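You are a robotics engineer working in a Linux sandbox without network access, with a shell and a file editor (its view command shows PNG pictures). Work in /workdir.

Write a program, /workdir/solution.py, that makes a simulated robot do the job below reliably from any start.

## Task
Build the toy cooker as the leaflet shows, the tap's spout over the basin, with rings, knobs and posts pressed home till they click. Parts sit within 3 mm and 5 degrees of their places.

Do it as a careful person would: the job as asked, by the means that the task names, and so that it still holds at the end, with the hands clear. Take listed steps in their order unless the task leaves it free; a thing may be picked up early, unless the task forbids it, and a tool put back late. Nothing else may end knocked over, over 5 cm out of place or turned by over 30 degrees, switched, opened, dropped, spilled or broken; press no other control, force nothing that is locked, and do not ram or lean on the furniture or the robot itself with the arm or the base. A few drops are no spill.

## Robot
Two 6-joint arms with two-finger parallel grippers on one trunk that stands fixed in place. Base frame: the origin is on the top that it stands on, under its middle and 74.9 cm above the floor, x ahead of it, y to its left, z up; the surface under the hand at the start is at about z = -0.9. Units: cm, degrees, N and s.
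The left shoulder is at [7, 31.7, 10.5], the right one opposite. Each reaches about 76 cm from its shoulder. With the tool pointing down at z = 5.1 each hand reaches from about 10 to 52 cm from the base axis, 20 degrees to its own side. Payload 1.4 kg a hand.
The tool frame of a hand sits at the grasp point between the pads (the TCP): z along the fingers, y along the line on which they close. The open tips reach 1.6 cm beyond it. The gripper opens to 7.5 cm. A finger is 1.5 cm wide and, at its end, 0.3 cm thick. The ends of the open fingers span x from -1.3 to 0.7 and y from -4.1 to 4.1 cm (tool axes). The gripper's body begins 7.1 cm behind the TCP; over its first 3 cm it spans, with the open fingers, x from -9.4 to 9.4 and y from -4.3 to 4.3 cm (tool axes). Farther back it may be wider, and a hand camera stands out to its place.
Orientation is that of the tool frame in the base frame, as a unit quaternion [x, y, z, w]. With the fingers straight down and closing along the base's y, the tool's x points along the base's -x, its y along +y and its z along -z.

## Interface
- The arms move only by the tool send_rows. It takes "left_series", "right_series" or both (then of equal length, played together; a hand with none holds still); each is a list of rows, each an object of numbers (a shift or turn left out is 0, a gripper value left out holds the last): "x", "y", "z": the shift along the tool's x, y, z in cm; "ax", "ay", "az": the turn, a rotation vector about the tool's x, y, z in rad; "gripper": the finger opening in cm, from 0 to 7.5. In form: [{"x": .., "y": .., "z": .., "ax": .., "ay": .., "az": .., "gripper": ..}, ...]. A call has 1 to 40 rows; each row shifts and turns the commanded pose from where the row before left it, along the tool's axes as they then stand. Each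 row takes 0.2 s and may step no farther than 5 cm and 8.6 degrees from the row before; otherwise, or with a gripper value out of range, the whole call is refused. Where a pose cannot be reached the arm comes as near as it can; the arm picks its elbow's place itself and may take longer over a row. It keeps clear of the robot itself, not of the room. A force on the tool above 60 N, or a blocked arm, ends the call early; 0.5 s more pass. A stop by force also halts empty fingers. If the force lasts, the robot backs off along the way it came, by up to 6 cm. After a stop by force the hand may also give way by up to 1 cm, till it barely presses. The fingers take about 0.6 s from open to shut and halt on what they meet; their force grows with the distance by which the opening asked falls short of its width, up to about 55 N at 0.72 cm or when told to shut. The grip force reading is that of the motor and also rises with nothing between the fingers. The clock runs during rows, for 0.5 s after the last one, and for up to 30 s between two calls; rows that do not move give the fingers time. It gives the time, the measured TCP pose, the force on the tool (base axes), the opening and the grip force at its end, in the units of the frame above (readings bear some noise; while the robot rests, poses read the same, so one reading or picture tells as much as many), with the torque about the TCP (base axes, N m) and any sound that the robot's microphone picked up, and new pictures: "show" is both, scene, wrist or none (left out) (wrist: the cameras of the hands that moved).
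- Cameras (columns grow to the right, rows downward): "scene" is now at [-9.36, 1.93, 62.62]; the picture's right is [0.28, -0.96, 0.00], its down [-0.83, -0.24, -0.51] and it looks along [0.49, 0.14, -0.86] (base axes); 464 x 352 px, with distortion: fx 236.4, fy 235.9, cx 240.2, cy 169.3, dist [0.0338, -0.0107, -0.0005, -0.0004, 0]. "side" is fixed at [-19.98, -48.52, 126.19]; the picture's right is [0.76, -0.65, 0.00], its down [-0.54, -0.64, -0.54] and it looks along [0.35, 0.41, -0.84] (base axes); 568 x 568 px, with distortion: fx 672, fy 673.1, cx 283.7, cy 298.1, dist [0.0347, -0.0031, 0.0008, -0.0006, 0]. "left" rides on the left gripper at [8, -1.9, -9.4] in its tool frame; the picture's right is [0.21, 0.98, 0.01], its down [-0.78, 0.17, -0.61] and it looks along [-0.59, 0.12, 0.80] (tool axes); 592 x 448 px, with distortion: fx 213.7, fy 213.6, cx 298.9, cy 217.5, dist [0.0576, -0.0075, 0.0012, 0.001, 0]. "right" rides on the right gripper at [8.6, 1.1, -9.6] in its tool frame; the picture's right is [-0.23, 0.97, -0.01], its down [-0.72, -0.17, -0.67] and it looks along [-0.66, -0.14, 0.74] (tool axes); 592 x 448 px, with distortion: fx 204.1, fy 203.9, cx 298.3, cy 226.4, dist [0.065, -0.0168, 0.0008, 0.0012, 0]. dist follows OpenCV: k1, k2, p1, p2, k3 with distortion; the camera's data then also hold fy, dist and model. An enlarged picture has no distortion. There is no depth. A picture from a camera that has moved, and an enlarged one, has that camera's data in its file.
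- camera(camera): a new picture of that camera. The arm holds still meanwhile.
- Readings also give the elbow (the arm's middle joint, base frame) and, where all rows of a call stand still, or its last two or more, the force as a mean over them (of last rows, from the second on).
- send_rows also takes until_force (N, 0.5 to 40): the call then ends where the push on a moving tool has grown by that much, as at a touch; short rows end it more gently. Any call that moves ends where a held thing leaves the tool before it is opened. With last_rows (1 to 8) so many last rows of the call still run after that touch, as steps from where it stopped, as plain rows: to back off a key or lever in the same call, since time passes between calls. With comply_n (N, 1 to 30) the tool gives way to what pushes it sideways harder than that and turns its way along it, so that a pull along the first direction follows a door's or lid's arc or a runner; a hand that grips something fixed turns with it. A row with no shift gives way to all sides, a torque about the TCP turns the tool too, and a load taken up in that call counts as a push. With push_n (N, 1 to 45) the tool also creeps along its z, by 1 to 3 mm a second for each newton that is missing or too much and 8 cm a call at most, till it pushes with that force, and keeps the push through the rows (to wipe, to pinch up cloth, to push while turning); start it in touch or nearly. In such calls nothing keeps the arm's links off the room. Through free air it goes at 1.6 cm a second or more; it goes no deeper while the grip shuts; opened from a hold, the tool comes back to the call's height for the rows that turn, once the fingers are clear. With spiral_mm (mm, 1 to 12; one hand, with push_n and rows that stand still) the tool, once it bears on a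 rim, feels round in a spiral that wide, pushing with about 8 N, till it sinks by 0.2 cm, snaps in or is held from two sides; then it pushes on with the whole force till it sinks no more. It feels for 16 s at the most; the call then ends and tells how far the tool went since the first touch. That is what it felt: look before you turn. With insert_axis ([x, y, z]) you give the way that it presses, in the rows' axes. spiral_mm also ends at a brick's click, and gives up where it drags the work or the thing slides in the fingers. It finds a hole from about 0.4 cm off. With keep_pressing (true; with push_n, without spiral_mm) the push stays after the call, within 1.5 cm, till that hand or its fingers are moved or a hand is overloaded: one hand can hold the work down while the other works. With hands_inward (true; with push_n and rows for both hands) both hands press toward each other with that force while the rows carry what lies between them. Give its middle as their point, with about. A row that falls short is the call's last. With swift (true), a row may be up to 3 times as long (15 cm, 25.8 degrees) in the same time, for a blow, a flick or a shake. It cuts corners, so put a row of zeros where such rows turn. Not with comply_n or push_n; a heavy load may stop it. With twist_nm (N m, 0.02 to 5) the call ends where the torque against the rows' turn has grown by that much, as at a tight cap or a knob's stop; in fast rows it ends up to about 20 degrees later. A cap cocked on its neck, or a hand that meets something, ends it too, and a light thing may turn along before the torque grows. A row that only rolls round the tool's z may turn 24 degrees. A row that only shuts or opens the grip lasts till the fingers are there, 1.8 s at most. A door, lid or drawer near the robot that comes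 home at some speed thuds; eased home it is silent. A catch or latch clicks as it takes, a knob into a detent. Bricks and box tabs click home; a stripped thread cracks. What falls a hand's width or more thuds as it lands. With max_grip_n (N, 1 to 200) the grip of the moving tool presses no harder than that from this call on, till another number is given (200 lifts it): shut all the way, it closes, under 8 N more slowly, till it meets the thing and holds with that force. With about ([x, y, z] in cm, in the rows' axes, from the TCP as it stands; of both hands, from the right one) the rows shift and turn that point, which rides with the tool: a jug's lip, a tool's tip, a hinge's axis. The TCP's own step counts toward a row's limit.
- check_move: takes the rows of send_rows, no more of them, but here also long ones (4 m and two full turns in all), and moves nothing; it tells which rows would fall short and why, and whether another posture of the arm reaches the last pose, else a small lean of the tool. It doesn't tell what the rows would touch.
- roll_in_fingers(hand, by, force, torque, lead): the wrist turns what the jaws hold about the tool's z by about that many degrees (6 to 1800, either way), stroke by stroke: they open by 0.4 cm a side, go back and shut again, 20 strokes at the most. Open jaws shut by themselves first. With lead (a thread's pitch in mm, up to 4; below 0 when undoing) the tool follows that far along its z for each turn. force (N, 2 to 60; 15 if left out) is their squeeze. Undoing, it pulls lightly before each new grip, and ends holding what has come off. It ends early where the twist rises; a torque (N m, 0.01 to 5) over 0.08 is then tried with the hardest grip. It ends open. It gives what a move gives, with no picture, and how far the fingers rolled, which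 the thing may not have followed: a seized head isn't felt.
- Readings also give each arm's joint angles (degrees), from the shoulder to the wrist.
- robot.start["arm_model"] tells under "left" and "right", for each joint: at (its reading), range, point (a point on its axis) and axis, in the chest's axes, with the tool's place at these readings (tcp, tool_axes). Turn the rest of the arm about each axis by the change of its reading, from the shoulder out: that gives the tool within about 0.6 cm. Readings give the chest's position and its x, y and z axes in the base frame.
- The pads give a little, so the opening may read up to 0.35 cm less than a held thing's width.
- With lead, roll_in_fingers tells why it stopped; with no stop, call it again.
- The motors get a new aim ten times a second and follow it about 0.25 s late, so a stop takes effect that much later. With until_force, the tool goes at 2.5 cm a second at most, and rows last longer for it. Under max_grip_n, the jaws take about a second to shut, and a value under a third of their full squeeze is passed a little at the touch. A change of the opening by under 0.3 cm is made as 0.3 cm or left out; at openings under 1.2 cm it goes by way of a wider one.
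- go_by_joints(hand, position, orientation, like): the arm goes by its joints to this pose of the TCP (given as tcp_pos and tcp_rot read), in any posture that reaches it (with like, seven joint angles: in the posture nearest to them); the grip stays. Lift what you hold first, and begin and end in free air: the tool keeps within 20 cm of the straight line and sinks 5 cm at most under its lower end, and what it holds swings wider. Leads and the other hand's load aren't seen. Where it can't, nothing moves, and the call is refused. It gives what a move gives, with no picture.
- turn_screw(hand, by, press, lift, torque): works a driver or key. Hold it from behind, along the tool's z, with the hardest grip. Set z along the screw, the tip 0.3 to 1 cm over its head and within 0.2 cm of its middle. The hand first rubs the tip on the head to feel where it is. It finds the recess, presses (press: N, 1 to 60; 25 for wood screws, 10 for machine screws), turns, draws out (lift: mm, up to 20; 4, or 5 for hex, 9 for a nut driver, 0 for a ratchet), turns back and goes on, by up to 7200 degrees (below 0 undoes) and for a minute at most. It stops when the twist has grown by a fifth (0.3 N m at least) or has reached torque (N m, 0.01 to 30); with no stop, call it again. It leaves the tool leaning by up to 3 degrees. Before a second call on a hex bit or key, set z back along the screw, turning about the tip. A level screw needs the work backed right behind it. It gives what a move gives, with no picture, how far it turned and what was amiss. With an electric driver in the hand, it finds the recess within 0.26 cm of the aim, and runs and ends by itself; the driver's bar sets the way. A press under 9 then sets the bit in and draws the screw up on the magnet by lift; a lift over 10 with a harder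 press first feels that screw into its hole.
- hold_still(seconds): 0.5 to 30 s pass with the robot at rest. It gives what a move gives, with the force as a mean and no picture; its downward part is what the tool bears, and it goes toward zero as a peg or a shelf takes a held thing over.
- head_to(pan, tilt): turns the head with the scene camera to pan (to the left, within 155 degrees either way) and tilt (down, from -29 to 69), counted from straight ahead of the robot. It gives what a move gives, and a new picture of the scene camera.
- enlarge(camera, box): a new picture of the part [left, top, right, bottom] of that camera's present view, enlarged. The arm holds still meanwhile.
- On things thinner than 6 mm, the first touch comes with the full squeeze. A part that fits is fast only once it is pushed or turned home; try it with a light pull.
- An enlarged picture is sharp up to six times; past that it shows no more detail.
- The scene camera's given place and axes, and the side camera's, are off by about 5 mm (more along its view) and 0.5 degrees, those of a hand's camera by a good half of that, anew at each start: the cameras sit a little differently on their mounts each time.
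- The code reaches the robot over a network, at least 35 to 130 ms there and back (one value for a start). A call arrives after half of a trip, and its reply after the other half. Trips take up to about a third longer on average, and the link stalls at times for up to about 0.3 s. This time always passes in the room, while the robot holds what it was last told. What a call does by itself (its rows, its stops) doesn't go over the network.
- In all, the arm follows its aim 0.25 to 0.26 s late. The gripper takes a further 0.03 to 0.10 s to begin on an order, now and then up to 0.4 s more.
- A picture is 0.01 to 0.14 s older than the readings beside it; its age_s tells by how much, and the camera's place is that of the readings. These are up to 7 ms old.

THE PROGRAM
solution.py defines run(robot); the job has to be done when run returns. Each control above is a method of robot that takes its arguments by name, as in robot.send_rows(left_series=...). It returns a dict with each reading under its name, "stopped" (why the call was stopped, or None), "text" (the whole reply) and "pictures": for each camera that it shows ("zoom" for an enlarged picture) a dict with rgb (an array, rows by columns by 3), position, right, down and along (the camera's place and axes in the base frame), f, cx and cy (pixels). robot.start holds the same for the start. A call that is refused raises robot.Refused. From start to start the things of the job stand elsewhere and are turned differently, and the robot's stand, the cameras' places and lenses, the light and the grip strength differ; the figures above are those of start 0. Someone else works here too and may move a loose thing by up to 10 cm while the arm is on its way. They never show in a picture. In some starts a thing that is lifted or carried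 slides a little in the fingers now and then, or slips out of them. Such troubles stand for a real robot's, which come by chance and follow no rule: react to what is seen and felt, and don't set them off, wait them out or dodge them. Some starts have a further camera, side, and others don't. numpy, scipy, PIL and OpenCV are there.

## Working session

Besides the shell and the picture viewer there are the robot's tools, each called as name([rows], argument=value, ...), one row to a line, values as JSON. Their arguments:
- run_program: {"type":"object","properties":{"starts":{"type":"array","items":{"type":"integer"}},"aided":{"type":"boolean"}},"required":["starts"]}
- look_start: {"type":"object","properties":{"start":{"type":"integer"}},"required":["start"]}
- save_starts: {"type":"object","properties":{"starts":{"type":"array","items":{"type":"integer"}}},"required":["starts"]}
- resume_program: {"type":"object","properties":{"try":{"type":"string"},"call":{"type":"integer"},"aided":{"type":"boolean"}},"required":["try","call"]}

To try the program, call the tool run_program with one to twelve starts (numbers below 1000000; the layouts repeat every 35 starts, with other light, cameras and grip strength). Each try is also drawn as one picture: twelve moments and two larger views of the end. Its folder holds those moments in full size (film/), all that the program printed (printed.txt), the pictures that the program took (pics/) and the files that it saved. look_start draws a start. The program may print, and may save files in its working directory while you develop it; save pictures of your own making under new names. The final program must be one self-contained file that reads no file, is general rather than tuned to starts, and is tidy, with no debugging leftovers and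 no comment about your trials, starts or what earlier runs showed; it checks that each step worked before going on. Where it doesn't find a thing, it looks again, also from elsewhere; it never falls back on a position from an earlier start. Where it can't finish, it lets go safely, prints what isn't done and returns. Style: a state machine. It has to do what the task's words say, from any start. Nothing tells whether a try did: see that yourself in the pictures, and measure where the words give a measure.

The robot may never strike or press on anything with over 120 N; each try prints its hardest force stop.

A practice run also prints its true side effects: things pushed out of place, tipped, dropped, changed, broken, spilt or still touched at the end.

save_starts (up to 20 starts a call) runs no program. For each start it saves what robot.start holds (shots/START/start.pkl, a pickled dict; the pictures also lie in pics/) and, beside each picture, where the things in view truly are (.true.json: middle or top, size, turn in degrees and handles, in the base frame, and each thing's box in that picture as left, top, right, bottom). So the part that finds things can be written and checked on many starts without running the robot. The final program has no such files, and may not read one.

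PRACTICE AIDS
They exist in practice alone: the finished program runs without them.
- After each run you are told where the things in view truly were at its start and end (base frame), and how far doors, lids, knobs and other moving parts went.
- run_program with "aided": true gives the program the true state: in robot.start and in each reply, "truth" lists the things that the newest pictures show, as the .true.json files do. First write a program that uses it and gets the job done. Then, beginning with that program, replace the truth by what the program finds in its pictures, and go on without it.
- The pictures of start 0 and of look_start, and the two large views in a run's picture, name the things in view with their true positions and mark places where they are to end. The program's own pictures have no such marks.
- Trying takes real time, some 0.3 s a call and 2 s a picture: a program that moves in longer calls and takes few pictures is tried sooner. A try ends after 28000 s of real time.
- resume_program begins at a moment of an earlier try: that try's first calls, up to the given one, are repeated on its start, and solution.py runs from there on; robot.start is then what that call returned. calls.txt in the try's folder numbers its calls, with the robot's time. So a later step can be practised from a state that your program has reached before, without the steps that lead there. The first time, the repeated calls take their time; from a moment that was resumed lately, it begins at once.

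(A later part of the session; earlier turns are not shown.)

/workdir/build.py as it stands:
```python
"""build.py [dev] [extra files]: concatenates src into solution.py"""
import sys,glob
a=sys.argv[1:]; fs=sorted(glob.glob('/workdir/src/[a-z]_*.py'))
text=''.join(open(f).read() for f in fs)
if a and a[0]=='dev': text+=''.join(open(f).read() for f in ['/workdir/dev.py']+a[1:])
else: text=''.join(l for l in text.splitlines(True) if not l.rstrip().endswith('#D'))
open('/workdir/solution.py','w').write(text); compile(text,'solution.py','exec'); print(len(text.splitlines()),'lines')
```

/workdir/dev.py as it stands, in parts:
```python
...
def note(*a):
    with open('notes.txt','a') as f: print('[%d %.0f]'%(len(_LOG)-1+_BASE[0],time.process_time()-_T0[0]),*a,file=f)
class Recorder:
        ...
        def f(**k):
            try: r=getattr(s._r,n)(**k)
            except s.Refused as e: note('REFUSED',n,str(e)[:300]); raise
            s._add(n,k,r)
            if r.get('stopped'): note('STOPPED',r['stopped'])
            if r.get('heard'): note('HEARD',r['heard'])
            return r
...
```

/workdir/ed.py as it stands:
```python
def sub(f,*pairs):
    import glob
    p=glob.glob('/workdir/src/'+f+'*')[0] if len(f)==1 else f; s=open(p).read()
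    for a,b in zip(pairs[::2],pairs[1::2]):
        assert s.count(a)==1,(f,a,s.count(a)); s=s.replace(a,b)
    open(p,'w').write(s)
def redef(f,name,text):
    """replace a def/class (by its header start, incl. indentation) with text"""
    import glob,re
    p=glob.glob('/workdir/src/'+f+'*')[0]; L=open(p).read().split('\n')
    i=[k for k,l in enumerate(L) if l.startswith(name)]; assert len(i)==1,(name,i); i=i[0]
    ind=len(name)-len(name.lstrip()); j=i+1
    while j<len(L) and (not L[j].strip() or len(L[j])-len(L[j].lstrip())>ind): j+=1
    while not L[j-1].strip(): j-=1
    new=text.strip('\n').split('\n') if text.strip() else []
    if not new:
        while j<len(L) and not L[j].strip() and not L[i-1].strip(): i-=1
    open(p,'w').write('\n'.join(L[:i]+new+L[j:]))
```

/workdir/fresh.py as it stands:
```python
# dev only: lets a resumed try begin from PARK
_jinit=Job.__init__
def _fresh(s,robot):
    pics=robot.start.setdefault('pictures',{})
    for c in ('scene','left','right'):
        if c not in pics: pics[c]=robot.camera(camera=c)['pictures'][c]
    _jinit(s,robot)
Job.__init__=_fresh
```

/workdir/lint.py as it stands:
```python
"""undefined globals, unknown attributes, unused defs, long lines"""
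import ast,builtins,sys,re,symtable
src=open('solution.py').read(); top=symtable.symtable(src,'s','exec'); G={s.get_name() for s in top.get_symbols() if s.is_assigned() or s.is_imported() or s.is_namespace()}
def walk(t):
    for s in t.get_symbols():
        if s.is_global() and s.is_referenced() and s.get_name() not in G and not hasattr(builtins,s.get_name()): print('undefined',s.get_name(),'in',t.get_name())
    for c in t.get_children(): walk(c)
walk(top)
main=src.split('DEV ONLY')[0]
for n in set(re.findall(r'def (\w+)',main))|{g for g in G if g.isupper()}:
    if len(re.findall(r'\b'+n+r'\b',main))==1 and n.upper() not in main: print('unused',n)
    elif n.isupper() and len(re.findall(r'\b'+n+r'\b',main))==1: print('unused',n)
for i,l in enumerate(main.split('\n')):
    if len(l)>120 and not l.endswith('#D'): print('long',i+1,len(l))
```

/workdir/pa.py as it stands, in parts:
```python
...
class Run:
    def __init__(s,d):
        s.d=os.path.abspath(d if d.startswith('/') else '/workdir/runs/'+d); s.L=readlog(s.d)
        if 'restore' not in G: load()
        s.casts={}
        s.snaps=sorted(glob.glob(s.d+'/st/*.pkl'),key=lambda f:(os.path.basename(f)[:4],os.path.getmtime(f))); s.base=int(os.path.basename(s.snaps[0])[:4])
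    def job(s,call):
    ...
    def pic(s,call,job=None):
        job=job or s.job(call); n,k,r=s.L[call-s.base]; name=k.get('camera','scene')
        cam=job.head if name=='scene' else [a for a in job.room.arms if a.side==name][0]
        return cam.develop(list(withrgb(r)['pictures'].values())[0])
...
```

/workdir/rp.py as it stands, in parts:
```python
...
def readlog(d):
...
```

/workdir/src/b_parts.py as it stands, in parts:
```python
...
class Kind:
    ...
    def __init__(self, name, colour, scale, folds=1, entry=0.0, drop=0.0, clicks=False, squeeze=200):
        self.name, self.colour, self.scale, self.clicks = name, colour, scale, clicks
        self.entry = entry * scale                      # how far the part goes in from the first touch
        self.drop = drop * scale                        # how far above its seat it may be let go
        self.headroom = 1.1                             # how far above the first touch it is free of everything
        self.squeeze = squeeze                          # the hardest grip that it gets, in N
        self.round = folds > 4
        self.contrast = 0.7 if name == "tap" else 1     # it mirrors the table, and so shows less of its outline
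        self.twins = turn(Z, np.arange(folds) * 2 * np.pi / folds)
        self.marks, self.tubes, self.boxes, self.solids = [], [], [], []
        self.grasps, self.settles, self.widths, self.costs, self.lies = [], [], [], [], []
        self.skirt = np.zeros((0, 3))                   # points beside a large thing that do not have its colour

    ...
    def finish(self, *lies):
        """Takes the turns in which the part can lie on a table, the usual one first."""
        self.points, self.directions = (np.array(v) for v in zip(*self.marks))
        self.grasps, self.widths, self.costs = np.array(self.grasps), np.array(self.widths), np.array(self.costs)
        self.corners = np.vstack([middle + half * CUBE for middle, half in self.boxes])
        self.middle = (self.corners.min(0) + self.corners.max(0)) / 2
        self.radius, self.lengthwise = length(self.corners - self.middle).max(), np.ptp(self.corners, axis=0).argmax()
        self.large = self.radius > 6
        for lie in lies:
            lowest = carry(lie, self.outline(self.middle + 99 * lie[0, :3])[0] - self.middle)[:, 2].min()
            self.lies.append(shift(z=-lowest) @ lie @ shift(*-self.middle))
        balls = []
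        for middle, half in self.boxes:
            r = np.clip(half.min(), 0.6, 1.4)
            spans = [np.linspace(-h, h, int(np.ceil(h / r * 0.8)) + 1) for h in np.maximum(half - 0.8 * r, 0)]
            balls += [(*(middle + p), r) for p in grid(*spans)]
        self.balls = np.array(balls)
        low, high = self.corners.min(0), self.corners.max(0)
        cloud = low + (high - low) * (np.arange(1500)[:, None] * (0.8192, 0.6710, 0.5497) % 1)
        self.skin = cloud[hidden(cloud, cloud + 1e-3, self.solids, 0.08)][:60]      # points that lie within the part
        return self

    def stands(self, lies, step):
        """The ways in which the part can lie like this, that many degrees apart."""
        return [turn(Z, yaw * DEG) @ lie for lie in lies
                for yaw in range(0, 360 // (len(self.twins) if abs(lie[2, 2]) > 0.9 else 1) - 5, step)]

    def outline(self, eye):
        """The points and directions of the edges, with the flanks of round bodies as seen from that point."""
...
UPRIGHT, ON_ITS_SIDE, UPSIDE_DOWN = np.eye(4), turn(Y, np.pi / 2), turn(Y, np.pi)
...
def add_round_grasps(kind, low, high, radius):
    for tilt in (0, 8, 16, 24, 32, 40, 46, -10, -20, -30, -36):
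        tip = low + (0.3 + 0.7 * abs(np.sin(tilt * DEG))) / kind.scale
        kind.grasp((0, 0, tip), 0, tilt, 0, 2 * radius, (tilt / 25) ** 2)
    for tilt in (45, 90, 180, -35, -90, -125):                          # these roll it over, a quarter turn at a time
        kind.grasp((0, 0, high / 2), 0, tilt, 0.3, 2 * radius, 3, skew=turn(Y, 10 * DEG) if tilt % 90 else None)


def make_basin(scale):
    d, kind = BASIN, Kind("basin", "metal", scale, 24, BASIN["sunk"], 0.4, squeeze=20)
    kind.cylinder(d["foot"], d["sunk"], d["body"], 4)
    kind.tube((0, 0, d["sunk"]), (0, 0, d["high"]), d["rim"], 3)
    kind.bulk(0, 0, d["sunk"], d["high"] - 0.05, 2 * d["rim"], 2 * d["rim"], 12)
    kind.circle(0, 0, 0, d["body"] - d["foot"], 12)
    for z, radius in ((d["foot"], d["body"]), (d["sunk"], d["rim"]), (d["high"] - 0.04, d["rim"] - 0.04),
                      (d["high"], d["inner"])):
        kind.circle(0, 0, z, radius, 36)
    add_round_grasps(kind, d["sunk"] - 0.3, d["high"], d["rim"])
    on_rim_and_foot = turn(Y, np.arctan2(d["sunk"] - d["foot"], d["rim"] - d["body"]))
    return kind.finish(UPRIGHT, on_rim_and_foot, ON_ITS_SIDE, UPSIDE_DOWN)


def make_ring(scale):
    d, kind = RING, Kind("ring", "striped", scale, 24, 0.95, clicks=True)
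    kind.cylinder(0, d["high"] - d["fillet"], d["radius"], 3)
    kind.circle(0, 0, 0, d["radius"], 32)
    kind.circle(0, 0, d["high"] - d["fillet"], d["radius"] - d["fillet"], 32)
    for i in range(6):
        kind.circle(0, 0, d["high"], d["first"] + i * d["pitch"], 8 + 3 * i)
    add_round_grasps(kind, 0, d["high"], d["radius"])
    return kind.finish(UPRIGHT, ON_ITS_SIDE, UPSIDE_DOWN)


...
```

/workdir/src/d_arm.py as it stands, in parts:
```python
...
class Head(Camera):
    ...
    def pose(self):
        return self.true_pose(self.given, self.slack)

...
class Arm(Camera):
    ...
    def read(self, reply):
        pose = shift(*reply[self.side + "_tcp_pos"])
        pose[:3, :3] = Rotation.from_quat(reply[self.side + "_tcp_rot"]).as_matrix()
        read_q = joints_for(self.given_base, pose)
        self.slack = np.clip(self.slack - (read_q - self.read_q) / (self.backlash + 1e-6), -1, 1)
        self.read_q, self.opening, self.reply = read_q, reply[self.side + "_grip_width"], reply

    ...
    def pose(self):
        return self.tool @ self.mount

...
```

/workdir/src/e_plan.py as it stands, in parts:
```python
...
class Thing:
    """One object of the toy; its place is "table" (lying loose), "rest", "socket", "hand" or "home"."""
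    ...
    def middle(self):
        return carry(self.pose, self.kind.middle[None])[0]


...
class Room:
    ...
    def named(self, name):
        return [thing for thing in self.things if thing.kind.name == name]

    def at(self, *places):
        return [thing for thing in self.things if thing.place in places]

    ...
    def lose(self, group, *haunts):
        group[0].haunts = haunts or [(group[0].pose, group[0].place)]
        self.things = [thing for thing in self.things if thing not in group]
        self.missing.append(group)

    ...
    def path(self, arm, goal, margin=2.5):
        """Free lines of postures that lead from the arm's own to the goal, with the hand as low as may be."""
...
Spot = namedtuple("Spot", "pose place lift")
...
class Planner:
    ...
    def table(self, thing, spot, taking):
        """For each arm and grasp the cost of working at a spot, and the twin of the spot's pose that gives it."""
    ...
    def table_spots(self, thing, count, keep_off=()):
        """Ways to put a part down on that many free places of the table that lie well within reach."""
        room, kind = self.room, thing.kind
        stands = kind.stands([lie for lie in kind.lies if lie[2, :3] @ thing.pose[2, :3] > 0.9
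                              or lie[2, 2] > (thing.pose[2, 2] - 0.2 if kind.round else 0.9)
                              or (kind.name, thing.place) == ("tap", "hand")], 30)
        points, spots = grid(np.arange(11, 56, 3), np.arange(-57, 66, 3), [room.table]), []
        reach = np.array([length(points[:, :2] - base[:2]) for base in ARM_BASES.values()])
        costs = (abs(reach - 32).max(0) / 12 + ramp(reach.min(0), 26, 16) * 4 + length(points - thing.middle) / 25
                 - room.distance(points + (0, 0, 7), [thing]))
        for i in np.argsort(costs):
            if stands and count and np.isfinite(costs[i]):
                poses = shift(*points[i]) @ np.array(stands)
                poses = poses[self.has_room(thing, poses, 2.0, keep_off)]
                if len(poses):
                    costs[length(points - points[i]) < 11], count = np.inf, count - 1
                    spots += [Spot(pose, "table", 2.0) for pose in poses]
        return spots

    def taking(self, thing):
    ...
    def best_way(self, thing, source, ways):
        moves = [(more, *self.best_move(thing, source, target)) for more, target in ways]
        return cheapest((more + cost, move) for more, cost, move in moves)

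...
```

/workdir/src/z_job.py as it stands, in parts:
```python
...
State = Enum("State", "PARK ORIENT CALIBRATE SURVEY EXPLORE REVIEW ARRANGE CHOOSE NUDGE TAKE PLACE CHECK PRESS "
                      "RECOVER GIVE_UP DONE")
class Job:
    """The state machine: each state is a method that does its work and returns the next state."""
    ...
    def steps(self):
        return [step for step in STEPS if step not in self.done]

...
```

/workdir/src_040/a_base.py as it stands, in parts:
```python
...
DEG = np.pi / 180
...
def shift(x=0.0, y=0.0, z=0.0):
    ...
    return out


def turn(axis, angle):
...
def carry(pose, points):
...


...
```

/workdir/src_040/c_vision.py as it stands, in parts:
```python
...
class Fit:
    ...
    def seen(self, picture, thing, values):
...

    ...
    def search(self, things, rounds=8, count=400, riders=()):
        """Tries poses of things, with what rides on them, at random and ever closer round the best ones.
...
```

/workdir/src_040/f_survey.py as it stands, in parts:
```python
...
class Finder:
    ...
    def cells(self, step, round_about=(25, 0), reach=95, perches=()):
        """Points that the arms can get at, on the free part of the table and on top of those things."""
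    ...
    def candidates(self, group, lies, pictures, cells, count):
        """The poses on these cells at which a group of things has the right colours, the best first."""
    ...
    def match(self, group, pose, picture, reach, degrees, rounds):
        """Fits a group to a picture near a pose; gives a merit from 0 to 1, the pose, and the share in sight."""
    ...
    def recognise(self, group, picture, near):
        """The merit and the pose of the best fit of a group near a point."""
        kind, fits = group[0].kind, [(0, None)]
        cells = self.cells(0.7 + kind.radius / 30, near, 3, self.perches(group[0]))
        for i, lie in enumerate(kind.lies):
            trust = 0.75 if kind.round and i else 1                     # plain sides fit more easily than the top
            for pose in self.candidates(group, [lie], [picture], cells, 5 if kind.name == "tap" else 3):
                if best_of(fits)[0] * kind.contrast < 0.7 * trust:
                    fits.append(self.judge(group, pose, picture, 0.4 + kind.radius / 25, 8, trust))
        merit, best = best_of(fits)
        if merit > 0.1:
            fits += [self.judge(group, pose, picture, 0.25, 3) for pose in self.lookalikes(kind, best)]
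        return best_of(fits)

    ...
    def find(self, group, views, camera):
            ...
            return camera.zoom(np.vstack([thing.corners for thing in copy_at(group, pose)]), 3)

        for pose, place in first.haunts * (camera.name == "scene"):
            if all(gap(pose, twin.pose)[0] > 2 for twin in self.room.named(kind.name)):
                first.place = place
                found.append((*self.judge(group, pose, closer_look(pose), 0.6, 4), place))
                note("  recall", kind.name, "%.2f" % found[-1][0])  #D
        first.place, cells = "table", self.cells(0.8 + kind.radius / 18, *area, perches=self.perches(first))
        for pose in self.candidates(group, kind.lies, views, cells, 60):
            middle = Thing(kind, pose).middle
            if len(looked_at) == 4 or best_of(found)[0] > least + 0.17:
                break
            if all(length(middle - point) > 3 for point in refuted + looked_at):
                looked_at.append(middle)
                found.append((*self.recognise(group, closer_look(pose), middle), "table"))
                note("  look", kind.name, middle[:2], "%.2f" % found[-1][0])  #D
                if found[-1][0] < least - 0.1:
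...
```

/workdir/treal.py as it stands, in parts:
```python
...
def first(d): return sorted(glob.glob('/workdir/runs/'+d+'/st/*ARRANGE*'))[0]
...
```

```bash
cd /workdir && cat > flip.py <<'E'
# dev only: the robot first turns a ring and a knob upside down
_stage={}; _choose=Job.choose
def _flipping(s):
    name=s.steps[0][0]; k=_stage.get(name,0)
    if name in('ring','red knob') and k<2 and not s.room.at('hand'):
        loose=[t for t in s.room.named(name) if t.place=='table']
        th=min(loose,key=lambda t:t.pose[2,2]); kind=th.kind; lies,pose=kind.lies,th.pose; _stage[name]=k+1
        kind.lies=[lies[1]] if k==0 else [shift(z=0.45)@turn(Y,9*DEG)@lies[2]]
        th.pose=shift(*th.middle[:2])@lies[2]; spots=s.planner.table_spots(th,10); kind.lies,th.pose=lies,pose
        cost,mv=s.planner.best_way(th,s.planner.taking(th),[(0,s.planner.table(th,sp,True)) for sp in spots])
        note('FLIP',name,k,cost,mv and mv.grasp)
        if mv: s.thing,s.move=th,mv; return State.TAKE
    return _choose(s)
Job.choose=_flipping
def STOP(job): return len(job.done)>=5
E
python3 build.py dev fresh.py flip.py
```

```text
2822 lines
```

resume_program(try="034_start201", call=131)

```text
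start 201: the program ran to its end; ended at 1155 s after 496 calls; force stops 0; side effects: none; picture: runs/042_start201/film.png
truly, at the start (base frame, cm): toy cooker block middle [21.0, -11.8, 3.6], turned -78.0 degrees; toy sink basin middle [47.8, -44.3, 1.1], turned 89.0 degrees; toy tap middle [17.5, 14.5, 0.6], turned 161.0 degrees; tiled back board middle [38.9, 12.5, 5.5], turned 99.0 degrees; red toy plank middle [58.2, -36.3, 0.6], turned -90.0 degrees; toy hob ring middle [20.3, -43.9, 0.5], turned -68.0 degrees; toy hob ring middle [33.0, -57.5, 0.5], turned -133.0 degrees; red toy knob middle [17.9, -33.7, 0.8], turned -36.0 degrees; red toy knob middle [40.5, -41.2, 0.8], turned 172.0 degrees; blue toy knob middle [39.8, -26.7, 0.8], turned 11.0 degrees; grooved post middle [33.1, 20.2, 7.5], turned 99.0 degrees; grooved post middle [35.7, 3.5, 7.5], turned 99.0 degrees; parts rest middle [36.6, 12.2, 0.9], turned -81.0 degrees; leaflet middle [58.5, 8.5, 12.2], turned -88.0 degrees; ball of twine middle [62.4, 50.6, 3.2], turned -71.0 degrees
truly, at the end (base frame, cm): toy cooker block middle [21.0, -11.8, 3.6], turned -78.0 degrees; toy sink basin middle [21.8, -18.8, 5.7], turned 43.0 degrees; toy tap middle [25.0, -18.1, 7.8], turned -78.0 degrees; tiled back board middle [38.9, 12.5, 5.5], turned 99.0 degrees; red toy plank middle [58.2, -36.3, 0.6], turned -90.0 degrees; toy hob ring middle [19.5, -3.1, 7.0], turned 49.0 degrees; toy hob ring middle [48.5, -30.0, 0.5], turned 65.0 degrees; red toy knob middle [17.9, -33.7, 0.8], turned -36.0 degrees; red toy knob middle [42.7, -42.9, 0.8], turned 130.0 degrees; blue toy knob middle [39.8, -26.7, 0.8], turned 11.0 degrees; grooved post middle [33.1, 20.2, 7.5], turned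 99.0 degrees; grooved post middle [35.7, 3.5, 7.5], turned 99.0 degrees
take: the ring is not where it was
nudge: the ring lay out of reach
nudge: the ring lay out of reach
nudge: the ring lay out of reach
nudge: the ring lay out of reach
nudge: the ring lay out of reach
nudge: the ring lay out of reach
nudge: the ring lay out of reach
Not put in: ring, red knob, red knob, blue knob, post, post, board, plank
```

```bash
cd /workdir; awk '/FOUND basin/{f=1} f' runs/042_start201/notes.txt | grep -v "  enter\|  lower\|review\|  push\|  urge\|== \|measure" | cut -c1-150 | head -90
```

```text
[89 31] FOUND basin [ 37.62 -37.53   0.92] 0.51 [-0.  0. -1.] table
[90 35]   look tap [17.1  15.39] 0.60
[90 35] FOUND tap [16.59 14.78  0.53] 0.60 [-1.    0.   -0.05] table
[104 37]   look red knob [ 17.73 -33.13] 0.47
[105 37]   look red knob [ 78.68 -57.14] 0.17
[106 38]   look red knob [ 74.06 -54.37] 0.23
[107 38]   look red knob [ 69.44 -54.37] 0.15
[107 38] FOUND red knob [ 16.94 -33.54   0.73] 0.47 [0. 0. 1.] table
[110 252] CHOSE basin 19.3 right 21 table tilt 135
[113 253] locate basin q 0.65 c 0.78 [ 0.07 -0.12  0.02  0.    0.    0.  ] ['0.65']
[116 253] locate basin q 0.66 c 0.59 [0.03 0.01 0.03 0.   0.   0.  ] ['0.66']
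[120 253] at grasp [-0.01  0.04  0.05 -0.31  0.1  -0.05]
[121 253] width 5.32 5.61 [ 0.01 -0.03  0.04 -0.32  0.1  -0.04]
[135 253] confirm ring 0.74
[136 253] confirm red knob 0.10
[137 253] confirm blue knob 0.61
[138 253] confirm basin 0.03
[141 254]   recall red knob 0.63
[141 254] FOUND red knob [ 41.64 -42.65   0.81] 0.63 [0. 0. 1.] table
[142 254]   recall basin 0.04
[143 256]   look basin [ 51.45 -20.89] 0.80
[143 256] FOUND basin [ 52.4  -22.42   1.11] 0.80 [-0. -0.  1.] table
[143 263] CHOSE basin 1.3 right 2 home tilt 16
[146 264] locate basin q 0.82 c 0.98 [ 0.   -0.08 -0.07  0.    0.    0.  ] ['0.82']
[150 264] locate basin q 0.79 c 1.00 [ 0.   -0.04 -0.01  0.    0.    0.  ] ['0.79']
[154 264] at grasp [-0.03  0.05  0.26 -0.09 -0.14 -0.04]
[155 264] width 5.36 5.61 [ 0.01 -0.   -0.02  0.11 -0.01 -0.09]
[189 266] SEATED basin 0.03 -0.02 0.2 False
[194 267] confirm blue knob 0.62
[195 267] confirm red knob 0.62
[196 269] CHOSE tap 9.2 right 51 socket tilt 52
[199 269] locate tap q 0.80 c 0.88 [-0.16 -0.01 -0.19  0.   -0.    0.22] ['0.80']
[203 270] locate tap q 0.52 c 0.47 [-0.03  0.06  0.17 -0.    0.    1.15] ['0.74']
[207 270] at grasp [ 0.04 -0.03  0.21  0.1  -0.05 -0.11]
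[208 270] width 4.27 4.40 [ 0.06  0.05  0.21 -0.02 -0.06  0.03]
[254 273] confirm blue knob 0.59
[255 273] confirm red knob 0.63
[255 273] CHOSE tap 1.8 right 226 home tilt 0
[260 273] locate tap q 0.70 c 0.40 [ 0.01  0.04 -0.12 -0.49 -0.31 -0.24] ['0.81', '0.70']
[265 274] locate tap q 0.66 c 0.31 [ 0.03 -0.01  0.01 -0.54 -0.14 -0.21] ['0.81', '0.66']
[269 274] at grasp [ 0.04  0.04  0.11 -0.2   0.03 -0.15]
[270 274] width 4.23 4.40 [ 0.04  0.01 -0.   -0.29  0.07 -0.19]
[306 278] SEATED tap 0.10 -0.08 1.0 False
[314 278] confirm ring 0.76
[315 278] confirm blue knob 0.61
[316 278] confirm red knob 0.64
[317 281] FLIP ring 0 5.469341408733806 6
[320 282] locate ring q 0.78 c 0.54 [-0.01 -0.13  0.01  0.    0.    0.  ] ['0.78']
[324 282] locate ring q 0.80 c 0.57 [ 0.03 -0.03  0.06  0.    0.    0.  ] ['0.80']
[325 282] at grasp [ 0.04 -0.04  0.04  0.35  0.07 -0.11]
[326 282] width 5.24 5.41 [-0.13 -0.    0.08  0.01  0.08 -0.22]
[342 282] confirm ring 0.42
[343 282] confirm blue knob 0.61
[344 282] confirm red knob 0.64
[345 283] FLIP ring 1 4.286298882279123 20
[348 283] locate ring q 0.71 c 0.21 [-0.17  0.16  0.06 -0.    0.    0.65] ['0.71']
[352 283] locate ring q 0.65 c 0.11 [ 0.03 -0.12  0.12  0.   -0.   -0.02] ['0.65']
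[355 283] at grasp [ 0.06  0.01  0.01 -0.13  0.05 -0.05]
[356 283] width 5.27 5.41 [ 0.07  0.    0.04 -0.1   0.17 -0.06]
[371 284] confirm blue knob 0.60
[372 289] CHOSE ring 2.1 right 0 home tilt 0
[375 289] locate ring q 0.73 c 0.67 [ 0.03 -0.01  0.02  0.    0.    0.  ] ['0.73']
[379 290] locate ring q 0.75 c 0.76 [ 0.03 -0.03  0.04  0.    0.    0.  ] ['0.75']
[382 290] at grasp [ 0.   -0.04  0.05 -0.09  0.14  0.13]
[383 290] width 5.25 5.41 [-0.01 -0.    0.02 -0.18  0.19  0.26]
[405 291] HEARD snap
[413 292] SEATED ring 0.01 0.04 0.3 True
[418 292] confirm blue knob 0.62
[419 301] CHOSE ring 13.8 right 20 table tilt 125
[422 301] locate ring q 0.18 c 0.27 [-0.75  0.01 -0.15  0.    0.    0.  ] ['0.18']
[422 301] locate ring q 0.20 c 0.26 [-1.01 -0.02 -0.01  0.    0.    0.  ] ['0.20']
[422 301] locate ring q 0.18 c 0.27 [-0.75  0.01 -0.15  0.    0.    0.  ] ['0.18']
[422 301] TROUBLE the ring is not where it was
[433 302] confirm blue knob 0.62
[434 302] confirm red knob 0.63
[437 302]   recall ring 0.18
[438 303]   look ring [ 69.22 -54.35] 0.17
[439 303]   look ring [ 71.25 -56.38] 0.31
[440 303]   look ring [ 72.27 -70.61] 0.11
[442 304]   look ring [ 52.96 -73.66] 0.48
[442 304] FOUND ring [ 52.84 -75.3    2.46] 0.48 [-1.  0.  0.] table
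[444 304] TROUBLE the ring lay out of reach
[446 304] confirm blue knob 0.63
[450 305]   recall ring 0.64
[450 305] FOUND ring [ 52.97 -75.49   2.47] 0.64 [-1.  0.  0.] table
[452 306] TROUBLE the ring lay out of reach
[454 306] confirm blue knob 0.60
[455 306] confirm red knob 0.64
[459 306]   recall ring 0.66
[459 307] FOUND ring [ 53.08 -75.63   2.47] 0.66 [-1.  0. -0.] table
```

```bash
cd /workdir && sed -i 's/s.base=int(os.path.basename(s.snaps\[0\])\[:4\])/s.base=int(os.path.basename(s.snaps[0])[:4]); s.base*=s.base>5/' pa.py && ./mc 4 380 042_201:342,348,352,422,437,438,442,450
```

```text
(no output)
```

View /workdir/v/a.png

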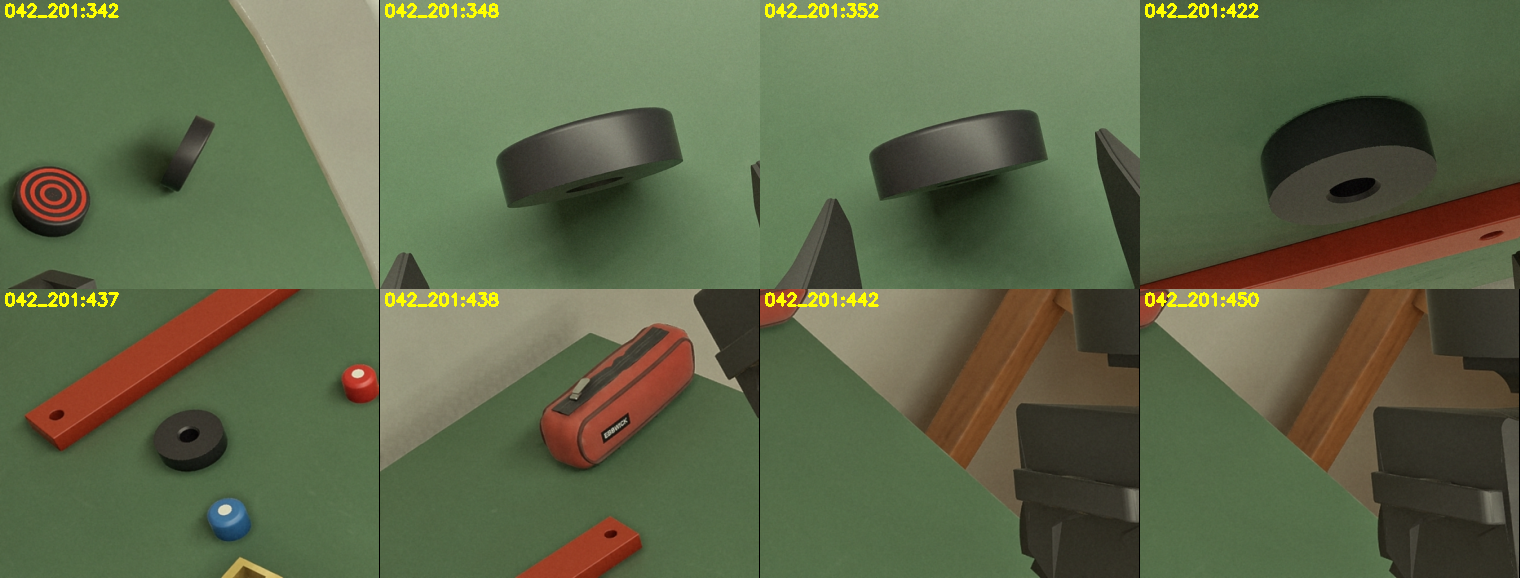

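```bash
cd /workdir; ./py <<'E'
from ed import *
sub('b','''    add_round_grasps(kind, 0, d["high"], d["radius"])
    return kind.finish(UPRIGHT, ON_ITS_SIDE, UPSIDE_DOWN)''','''    add_round_grasps(kind, 0, d["high"], d["radius"])
    return kind.finish(UPRIGHT, UPSIDE_DOWN)''')
E
cat > tfp.py <<'E'
import sys,re
from pa import *
out=[]
for d in sorted(glob.glob('/workdir/runs/%s_*'%sys.argv[1])):
    R=Run(d); seen=[]
    for l in open(d+'/notes.txt'):
        m=re.match(r'\[(\d+) \d+\]   look (tap|basin) \[(.*?)\] ([\d.]+)',l)
        if not m or (m[2]=='basin' and float(m[4])>.5): continue
        c=int(m[1]); p=np.array(m[3].split(),float)
        if any(np.hypot(*(p-q))<2 for q in seen): continue
        seen.append(p)
        job=R.job(c)
        if not job.kinds: continue
        nxt=[f for f in R.snaps if int(os.path.basename(f)[:4])>=c][0]
        job.room.things=[t for t in G['restore'](nxt,None).room.things if t.kind.name!='tap']
        try: me,pose=job.finder.recognise([G['Thing'](job.kinds['basin'])],R.pic(c,job),np.r_[p,1])
        except Exception as e: print('err',e); continue
        out.append((round(me,2),None if pose is None else round(pose[2,2],2),d[-12:],c))
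out.sort(key=lambda o:-o[0]); print(len(out)); print(*out[:10],sep='\n')
E
(timeout 560 python3 tfp.py 038 > tmp/l1.txt 2>&1 &) ; timeout 560 python3 tfp.py 039 > tmp/l2.txt 2>&1; sleep 15; cat tmp/l1.txt tmp/l2.txt
```

```text
46
(np.float64(0.32), np.float64(0.0), '039_start260', 88)
(np.float64(0.32), np.float64(0.26), '039_start262', 100)
(np.float64(0.31), np.float64(0.0), '039_start259', 104)
(np.float64(0.31), np.float64(0.0), '039_start262', 110)
(np.float64(0.3), np.float64(0.0), '039_start260', 105)
(np.float64(0.3), np.float64(0.26), '039_start262', 102)
(np.float64(0.24), np.float64(0.0), '039_start259', 88)
(np.float64(0.16), np.float64(0.26), '039_start259', 89)
(np.float64(0.15), np.float64(1.0), '039_start258', 80)
(np.float64(0.15), np.float64(0.0), '039_start265', 80)
```

```bash
cd /workdir && (timeout 560 python3 tfp.py 036 > tmp/l3.txt 2>&1 &) ; timeout 560 python3 tfp.py 037 > tmp/l2.txt 2>&1; sleep 45; head -7 tmp/l1.txt tmp/l2.txt tmp/l3.txt
```

```text
==> tmp/l1.txt <==
118
(np.float64(0.39), np.float64(0.0), '038_start256', 346)
(np.float64(0.38), np.float64(0.0), '038_start250', 87)
(np.float64(0.37), np.float64(0.26), '038_start247', 146)
(np.float64(0.35), np.float64(0.0), '038_start256', 94)
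(np.float64(0.3), np.float64(0.0), '038_start256', 360)
(np.float64(0.29), np.float64(0.0), '038_start247', 129)

==> tmp/l2.txt <==
30
(np.float64(0.24), np.float64(0.0), '037_start244', 120)
(np.float64(0.23), np.float64(0.0), '037_start234', 81)
(np.float64(0.21), np.float64(0.0), '037_start244', 118)
(np.float64(0.21), np.float64(0.26), '037_start244', 131)
(np.float64(0.2), np.float64(1.0), '037_start244', 252)
(np.float64(0.19), np.float64(0.26), '037_start244', 116)

==> tmp/l3.txt <==
62
(np.float64(0.48), np.float64(0.0), '036_start225', 111)
(np.float64(0.46), np.float64(0.0), '036_start225', 108)
(np.float64(0.39), np.float64(0.26), '036_start225', 84)
(np.float64(0.38), np.float64(0.0), '036_start225', 110)
(np.float64(0.35), np.float64(0.0), '036_start227', 98)
(np.float64(0.27), np.float64(0.26), '036_start227', 90)
```

```bash
cd /workdir && ./py <<'E'
from ed import *
sub('b','''    return kind.finish(UPRIGHT, on_rim_and_foot, ON_ITS_SIDE, UPSIDE_DOWN)''','''    kind.trusts = 1, 0.6, 0.75
    return kind.finish(UPRIGHT, on_rim_and_foot, UPSIDE_DOWN)''',
'''        self.twins = turn(''','''        self.trusts = (1, 0.75, 0.75) if self.round else (1,) * 4       # for each lie: plain sides fit too easily
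        self.twins = turn(''',
'''        self.grasps, self.settles, self.widths, self.costs, self.lies = [], [], [], [], []''',
'''        self.grasps, self.settles, self.widths, self.costs = [], [], [], []''',
'''        for lie in lies:
            lowest = carry(lie, self.outline(self.middle + 99 * lie[0, :3])[0] - self.middle)[:, 2].min()
            self.lies.append(shift(z=-lowest) @ lie @ shift(*-self.middle))
''','''        self.lies = [self.lying(lie) for lie in lies]
''',
'''    def stands(self, lies, step):''','''    def lying(self, lie):
        """The pose in which the part, turned like this, touches the plane z = 0 from above."""
        lowest = carry(lie, self.outline(self.middle + 99 * lie[0, :3])[0] - self.middle)[:, 2].min()
        return shift(z=-lowest) @ lie @ shift(*-self.middle)

    def stands(self, lies, step):''')
sub('e','''        stands = kind.stands([lie for lie in kind.lies if lie[2, :3] @ thing.pose[2, :3] > 0.9
                              or lie[2, 2] > (thing.pose[2, 2] - 0.2 if kind.round else 0.9)
                              or (kind.name, thing.place) == ("tap", "hand")], 30)''','''        lies = [lie for lie in kind.lies if lie[2, :3] @ thing.pose[2, :3] > 0.9
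                or lie[2, 2] > (thing.pose[2, 2] - 0.2 if kind.round else 0.9)
                or (kind.name, thing.place) == ("tap", "hand")]
        if kind.round and thing.pose[2, 2] < -0.5:                      # it is turned over by way of its side
            lies = [kind.lying(lie) for lie in (ON_ITS_SIDE, UPSIDE_DOWN)]
        stands = kind.stands(lies, 30)''')
sub('f','''        for i, lie in enumerate(kind.lies):
            trust = 0.75 if kind.round and i else 1                     # plain sides fit more easily than the top
''','''        for lie, trust in zip(kind.lies, kind.trusts):
''')
E
cat > trank.py <<'E'
import sys,re
from pa import *
res=[]
for d in sorted(glob.glob('/workdir/runs/%s_*'%sys.argv[1])):
    R=Run(d); t=open(d+'/notes.txt').read()
    m=re.search(r'FOUND basin \[(.*?)\]',t)
    if not m or R.base: continue
    p=np.array(m[1].split(),float); c=int(re.search(r'\[(\d+) \d+\] == SURVEY',t)[1])
    job=R.job(c+3); nxt=[f for f in R.snaps if int(os.path.basename(f)[:4])>c][0]
    job.room.things=[x for x in G['restore'](nxt,None).room.things if x.kind.colour!='metal']
    views=[R.pic(c+i,job) for i in (1,2,3)]; kind=job.kinds['basin']; cells=job.finder.cells(0.8+kind.radius/18); o=[]
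    for lies in (kind.lies[::2],kind.lies):
        seen=[];rank=None
        for pose in job.finder.candidates([G['Thing'](kind)],lies,views,cells,60):
            mid=G['Thing'](kind,pose).middle
            if all(np.linalg.norm(mid-s)>3 for s in seen):
                seen.append(mid)
                if rank is None and np.linalg.norm(mid-p)<3.5: rank=(len(seen),round(float(np.linalg.norm((mid-p)[:2])),1))
        o.append(rank)
    res.append((d[-3:],*o))
print(res)
E
(timeout 560 python3 trank.py '03[67]' > tmp/l1.txt 2>&1 &) ; timeout 560 python3 trank.py '03[89]' > tmp/l2.txt 2>&1; sleep 10; cat tmp/l1.txt tmp/l2.txt
```

```text
[('216', (1, 0.5), (1, 1.5)), ('222', (1, 1.2), (1, 1.1)), ('223', (1, 0.4), (1, 1.0)), ('224', (1, 0.8), (1, 0.8)), ('225', (1, 0.4), (1, 0.4)), ('226', (1, 0.2), (1, 0.2)), ('227', None, None), ('228', (1, 0.2), (1, 0.2)), ('229', (1, 0.7), (1, 1.7)), ('230', (1, 0.4), (1, 0.4)), ('231', (1, 1.1), (1, 0.3)), ('232', (1, 0.3), (1, 0.3)), ('233', (1, 0.3), (1, 0.3)), ('234', (1, 0.3), (1, 1.1)), ('235', (1, 0.4), (1, 1.1)), ('236', (1, 0.7), (2, 2.7)), ('237', (1, 1.1), (1, 0.4)), ('238', (1, 0.7), (1, 1.9)), ('239', (1, 0.9), (1, 0.7)), ('240', (1, 0.2), (1, 0.2)), ('241', (1, 0.9), (1, 0.9)), ('242', (1, 0.6), (1, 1.7)), ('243', (1, 0.3), (1, 1.2)), ('244', (1, 0.3), (1, 0.3))]
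[('245', (1, 1.1), (1, 1.0)), ('246', (1, 0.8), (1, 0.3)), ('247', (1, 0.1), (1, 1.4)), ('248', (1, 0.3), (1, 0.3)), ('249', (1, 0.4), (1, 1.3)), ('250', None, None), ('251', (1, 0.4), (1, 0.4)), ('252', (1, 1.1), (2, 2.1)), ('253', (1, 0.6), (1, 0.6)), ('254', (1, 0.3), (1, 1.3)), ('255', (1, 0.3), (1, 2.3)), ('256', (1, 0.5), (1, 1.0)), ('257', (1, 1.3), (1, 1.0)), ('258', (1, 1.4), (1, 0.8)), ('259', (1, 1.4), (1, 1.4)), ('260', (1, 0.6), (1, 0.4)), ('261', (1, 0.2), (1, 0.2)), ('262', None, None), ('263', (1, 1.2), (1, 0.9)), ('264', (1, 0.7), (1, 1.7)), ('265', (1, 0.4), (1, 1.3)), ('266', (1, 0.5), (1, 0.6)), ('267', (1, 0.4), (1, 0.4)), ('268', (1, 0.3), (1, 0.3))]
```

```bash
cd /workdir && ./py <<'E'
from ed import *
sub('f','''        for pose in self.candidates(group, kind.lies, views, cells, 60):''','''        likely = [lie for lie, trust in zip(kind.lies, kind.trusts) if trust > 0.7 or first.fallen]
        for pose in self.candidates(group, likely, views, cells, 60):''')
E
cat > flip.py <<'E'
# dev only: the robot first turns a knob upside down
RESUME='/workdir/runs/042_start201/st/%s'%sorted(f for f in os.listdir('/workdir/runs/042_start201/st') if 'SURVEY' in f and int(f[:4])>422)[0]
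def PATCH(job):
    for g in job.room.missing: g[0].fallen=True
_stage={}; _choose=Job.choose
def _flipping(s):
    name=s.steps[0][0]; k=_stage.get(name,0)
    if name=='red knob' and k==2:
        _stage[name]=3; th=min(s.room.named(name),key=lambda t:t.pose[2,2]); th.fallen=True; s.room.lose([th]); th.haunts=[]; return State.SURVEY
    if name=='red knob' and k<2 and not s.room.at('hand'):
        loose=[t for t in s.room.named(name) if t.place=='table']
        th=min(loose,key=lambda t:t.pose[2,2]); kind=th.kind; _stage[name]=k+1
        lie=kind.lies[1] if k==0 else shift(z=0.25)@turn(Y,9*DEG)@kind.lies[2]
        pts={tuple(Thing(kind,sp.pose).middle[:2].round()) for sp in s.planner.table_spots(th,10)}
        spots=[Spot(shift(*p,s.room.table)@turn(Z,a*DEG)@lie,'table',2.0) for p in pts for a in range(0,360,30)]
        cost,mv=s.planner.best_way(th,s.planner.taking(th),[(0,s.planner.table(th,sp,True)) for sp in spots])
        note('FLIP',name,k,cost,mv and mv.grasp)
        if mv: s.thing,s.move=th,mv; return State.TAKE
    return _choose(s)
Job.choose=_flipping
def STOP(job): return len(job.done)>=6
E
python3 build.py dev flip.py; ls runs/042_start201/st | awk '$0>"0419" && $0<"0445"' | tr '\n' ' '; wc -l runs/042_start201/calls.txt; head -3 runs/042_start201/calls.txt; tail -2 runs/042_start201/calls.txt; tail -2 runs/042_start201/notes.txt; ./py <<'E'
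from pa import *
L=readlog('/workdir/runs/042_start201'); print(len(L)-1)
E
```

```text
2828 lines
0419_ARRANGE.pkl 0419_CHOOSE.pkl 0419_TAKE.pkl 0422_RECOVER.pkl 0428_SURVEY.pkl 0442_REVIEW.pkl 0444_ARRANGE.pkl 0444_CHOOSE.pkl 0444_NUDGE.pkl 0444_RECOVER.pkl 0444_SURVEY.pkl 627 runs/042_start201/calls.txt
1 3.2 s send_rows
2 5.9 s send_rows
3 10.4 s send_rows
626 1154.8 s head_to
627 1154.8 s enlarge
[496 314] TROUBLE the ring lay out of reach
[496 314] == GIVE_UP
496
```

resume_program(try="042_start201", call=559)

```text
start 201: the program ran to its end; ended at 1422 s after 227 calls; force stops 0; side effects: none; picture: runs/043_start201/film.png
truly, at the start (base frame, cm): toy cooker block middle [21.0, -11.8, 3.6], turned -78.0 degrees; toy sink basin middle [47.8, -44.3, 1.1], turned 89.0 degrees; toy tap middle [17.5, 14.5, 0.6], turned 161.0 degrees; tiled back board middle [38.9, 12.5, 5.5], turned 99.0 degrees; red toy plank middle [58.2, -36.3, 0.6], turned -90.0 degrees; toy hob ring middle [20.3, -43.9, 0.5], turned -68.0 degrees; toy hob ring middle [33.0, -57.5, 0.5], turned -133.0 degrees; red toy knob middle [17.9, -33.7, 0.8], turned -36.0 degrees; red toy knob middle [40.5, -41.2, 0.8], turned 172.0 degrees; blue toy knob middle [39.8, -26.7, 0.8], turned 11.0 degrees; grooved post middle [33.1, 20.2, 7.5], turned 99.0 degrees; grooved post middle [35.7, 3.5, 7.5], turned 99.0 degrees; parts rest middle [36.6, 12.2, 0.9], turned -81.0 degrees; leaflet middle [58.5, 8.5, 12.2], turned -88.0 degrees; ball of twine middle [62.4, 50.6, 3.2], turned -71.0 degrees
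truly, at the end (base frame, cm): toy cooker block middle [21.0, -11.8, 3.6], turned -78.0 degrees; toy sink basin middle [21.8, -18.8, 5.7], turned 43.0 degrees; toy tap middle [25.0, -18.1, 7.8], turned -78.0 degrees; tiled back board middle [38.9, 12.5, 5.5], turned 99.0 degrees; red toy plank middle [58.2, -36.3, 0.6], turned -90.0 degrees; toy hob ring middle [19.5, -3.1, 7.0], turned 49.0 degrees; toy hob ring middle [20.9, -9.8, 7.0], turned -89.0 degrees; red toy knob middle [14.8, -11.0, 7.3], turned 154.0 degrees; red toy knob middle [13.4, -4.4, 7.3], turned -84.0 degrees; blue toy knob middle [39.8, -26.7, 0.8], turned 11.0 degrees; grooved post middle [33.1, 20.2, 7.5], turned 99.0 degrees; grooved post middle [35.7, 3.5, 7.5], turned 99.0 degrees; parts rest middle [36.6, 12.2, 0.9], turned -81.0 degrees
```

```bash
cd /workdir; grep "FOUND\|CHOSE\|FLIP\|TROUBLE\|SEATED\|look \|locate\|width" runs/043_start201/notes.txt | cut -c1-110
```

```text
[438 1]   look ring [ 73.29 -56.38] 0.12
[439 1]   look ring [ 70.24 -55.37] 0.15
[441 2]   look ring [ 72.27 -69.59] 0.07
[442 2]   look ring [ 74.3  -65.53] 0.09
[442 2] FOUND ring [ 47.12 -29.59   0.93] 0.40 [ 0.02  0.   -1.  ] table
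[444 10] CHOSE ring 17.4 right 21 table tilt 135
[447 11] locate ring q 0.79 c 0.08 [ 0.36 -0.28 -0.47  0.03 -0.89 -0.  ] ['0.79']
[451 11] locate ring q 0.73 c 0.44 [ 0.08 -0.05  0.04  0.04 -0.26  0.  ] ['0.73']
[456 11] width 5.25 5.41 [-0.25  0.05  0.22 -0.07 -0.44  0.49]
[473 12] CHOSE ring 7.8 right 6 home tilt 46
[476 12] locate ring q 0.79 c 0.43 [ 0.21 -0.43  0.01 -0.37  0.62 -0.83] ['0.79']
[480 13] locate ring q 0.78 c 0.35 [-0.02 -0.   -0.01  0.03  0.17  0.11] ['0.78']
[485 13] width 5.27 5.41 [-0.01  0.16  0.01 -0.12  0.01 -0.05]
[517 16] SEATED ring 0.01 0.04 0.1 True
[524 20] FLIP red knob 0 8.004540093005904 10
[527 20] locate red knob q 0.48 c 0.80 [-0.14  0.    0.    0.    0.    0.  ] ['0.48']
[527 20] locate red knob q 0.48 c 0.80 [-0.14  0.   -0.    0.    0.    0.  ] ['0.48']
[531 20] locate red knob q 0.47 c 0.80 [ 0.02 -0.01  0.03  0.    0.    0.  ] ['0.47']
[531 20] locate red knob q 0.47 c 0.80 [ 0.02 -0.01  0.03  0.    0.    0.  ] ['0.47']
[533 20] width 2.67 2.81 [ 0.    0.   -0.02 -0.11  0.4  -0.06]
[552 25] FLIP red knob 1 inf None
[552 31] CHOSE red knob 2.0 right 0 home tilt 0
[555 31] locate red knob q 0.64 c 0.80 [-0.03 -0.1  -0.05  0.    0.    0.  ] ['0.64']
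[559 31] locate red knob q 0.65 c 0.83 [-0.03  0.01 -0.08  0.    0.    0.  ] ['0.65']
[561 31] width 2.69 2.81 [ 0.07  0.07  0.04 -0.01  0.22 -0.04]
[592 34] SEATED red knob 0.02 0.04 0.4 True
[604 35]   look red knob [ 32.5  -55.29] 0.39
[605 36]   look red knob [ 73.14 -55.29] 0.18
[606 36]   look red knob [ 69.44 -54.37] 0.21
[607 36]   look red knob [ 73.14 -60.83] 0.10
[607 36] FOUND red knob [ 32.08 -54.17   0.93] 0.39 [-1.   -0.   -0.02] table
[608 40] CHOSE red knob 10.9 right 17 home tilt 45
[611 40] locate red knob q 0.62 c 0.83 [-0.15 -0.02  0.21  1.04  0.57  3.49] ['0.62']
[615 40] locate red knob q 0.58 c 0.79 [ 0.01  0.01  0.02  0.05  0.03 -0.18] ['0.58']
[620 40] width 2.67 2.81 [ 0.05 -0.08  0.06 -0.1   0.19  0.13]
[655 44] SEATED red knob 0.05 0.12 0.3 True
```

```bash
cd /workdir; python3 build.py && python3 lint.py; awk 'length>120' solution.py | head; cp -r src src_044; python3 build.py dev
```

```text
2693 lines
2807 lines
```

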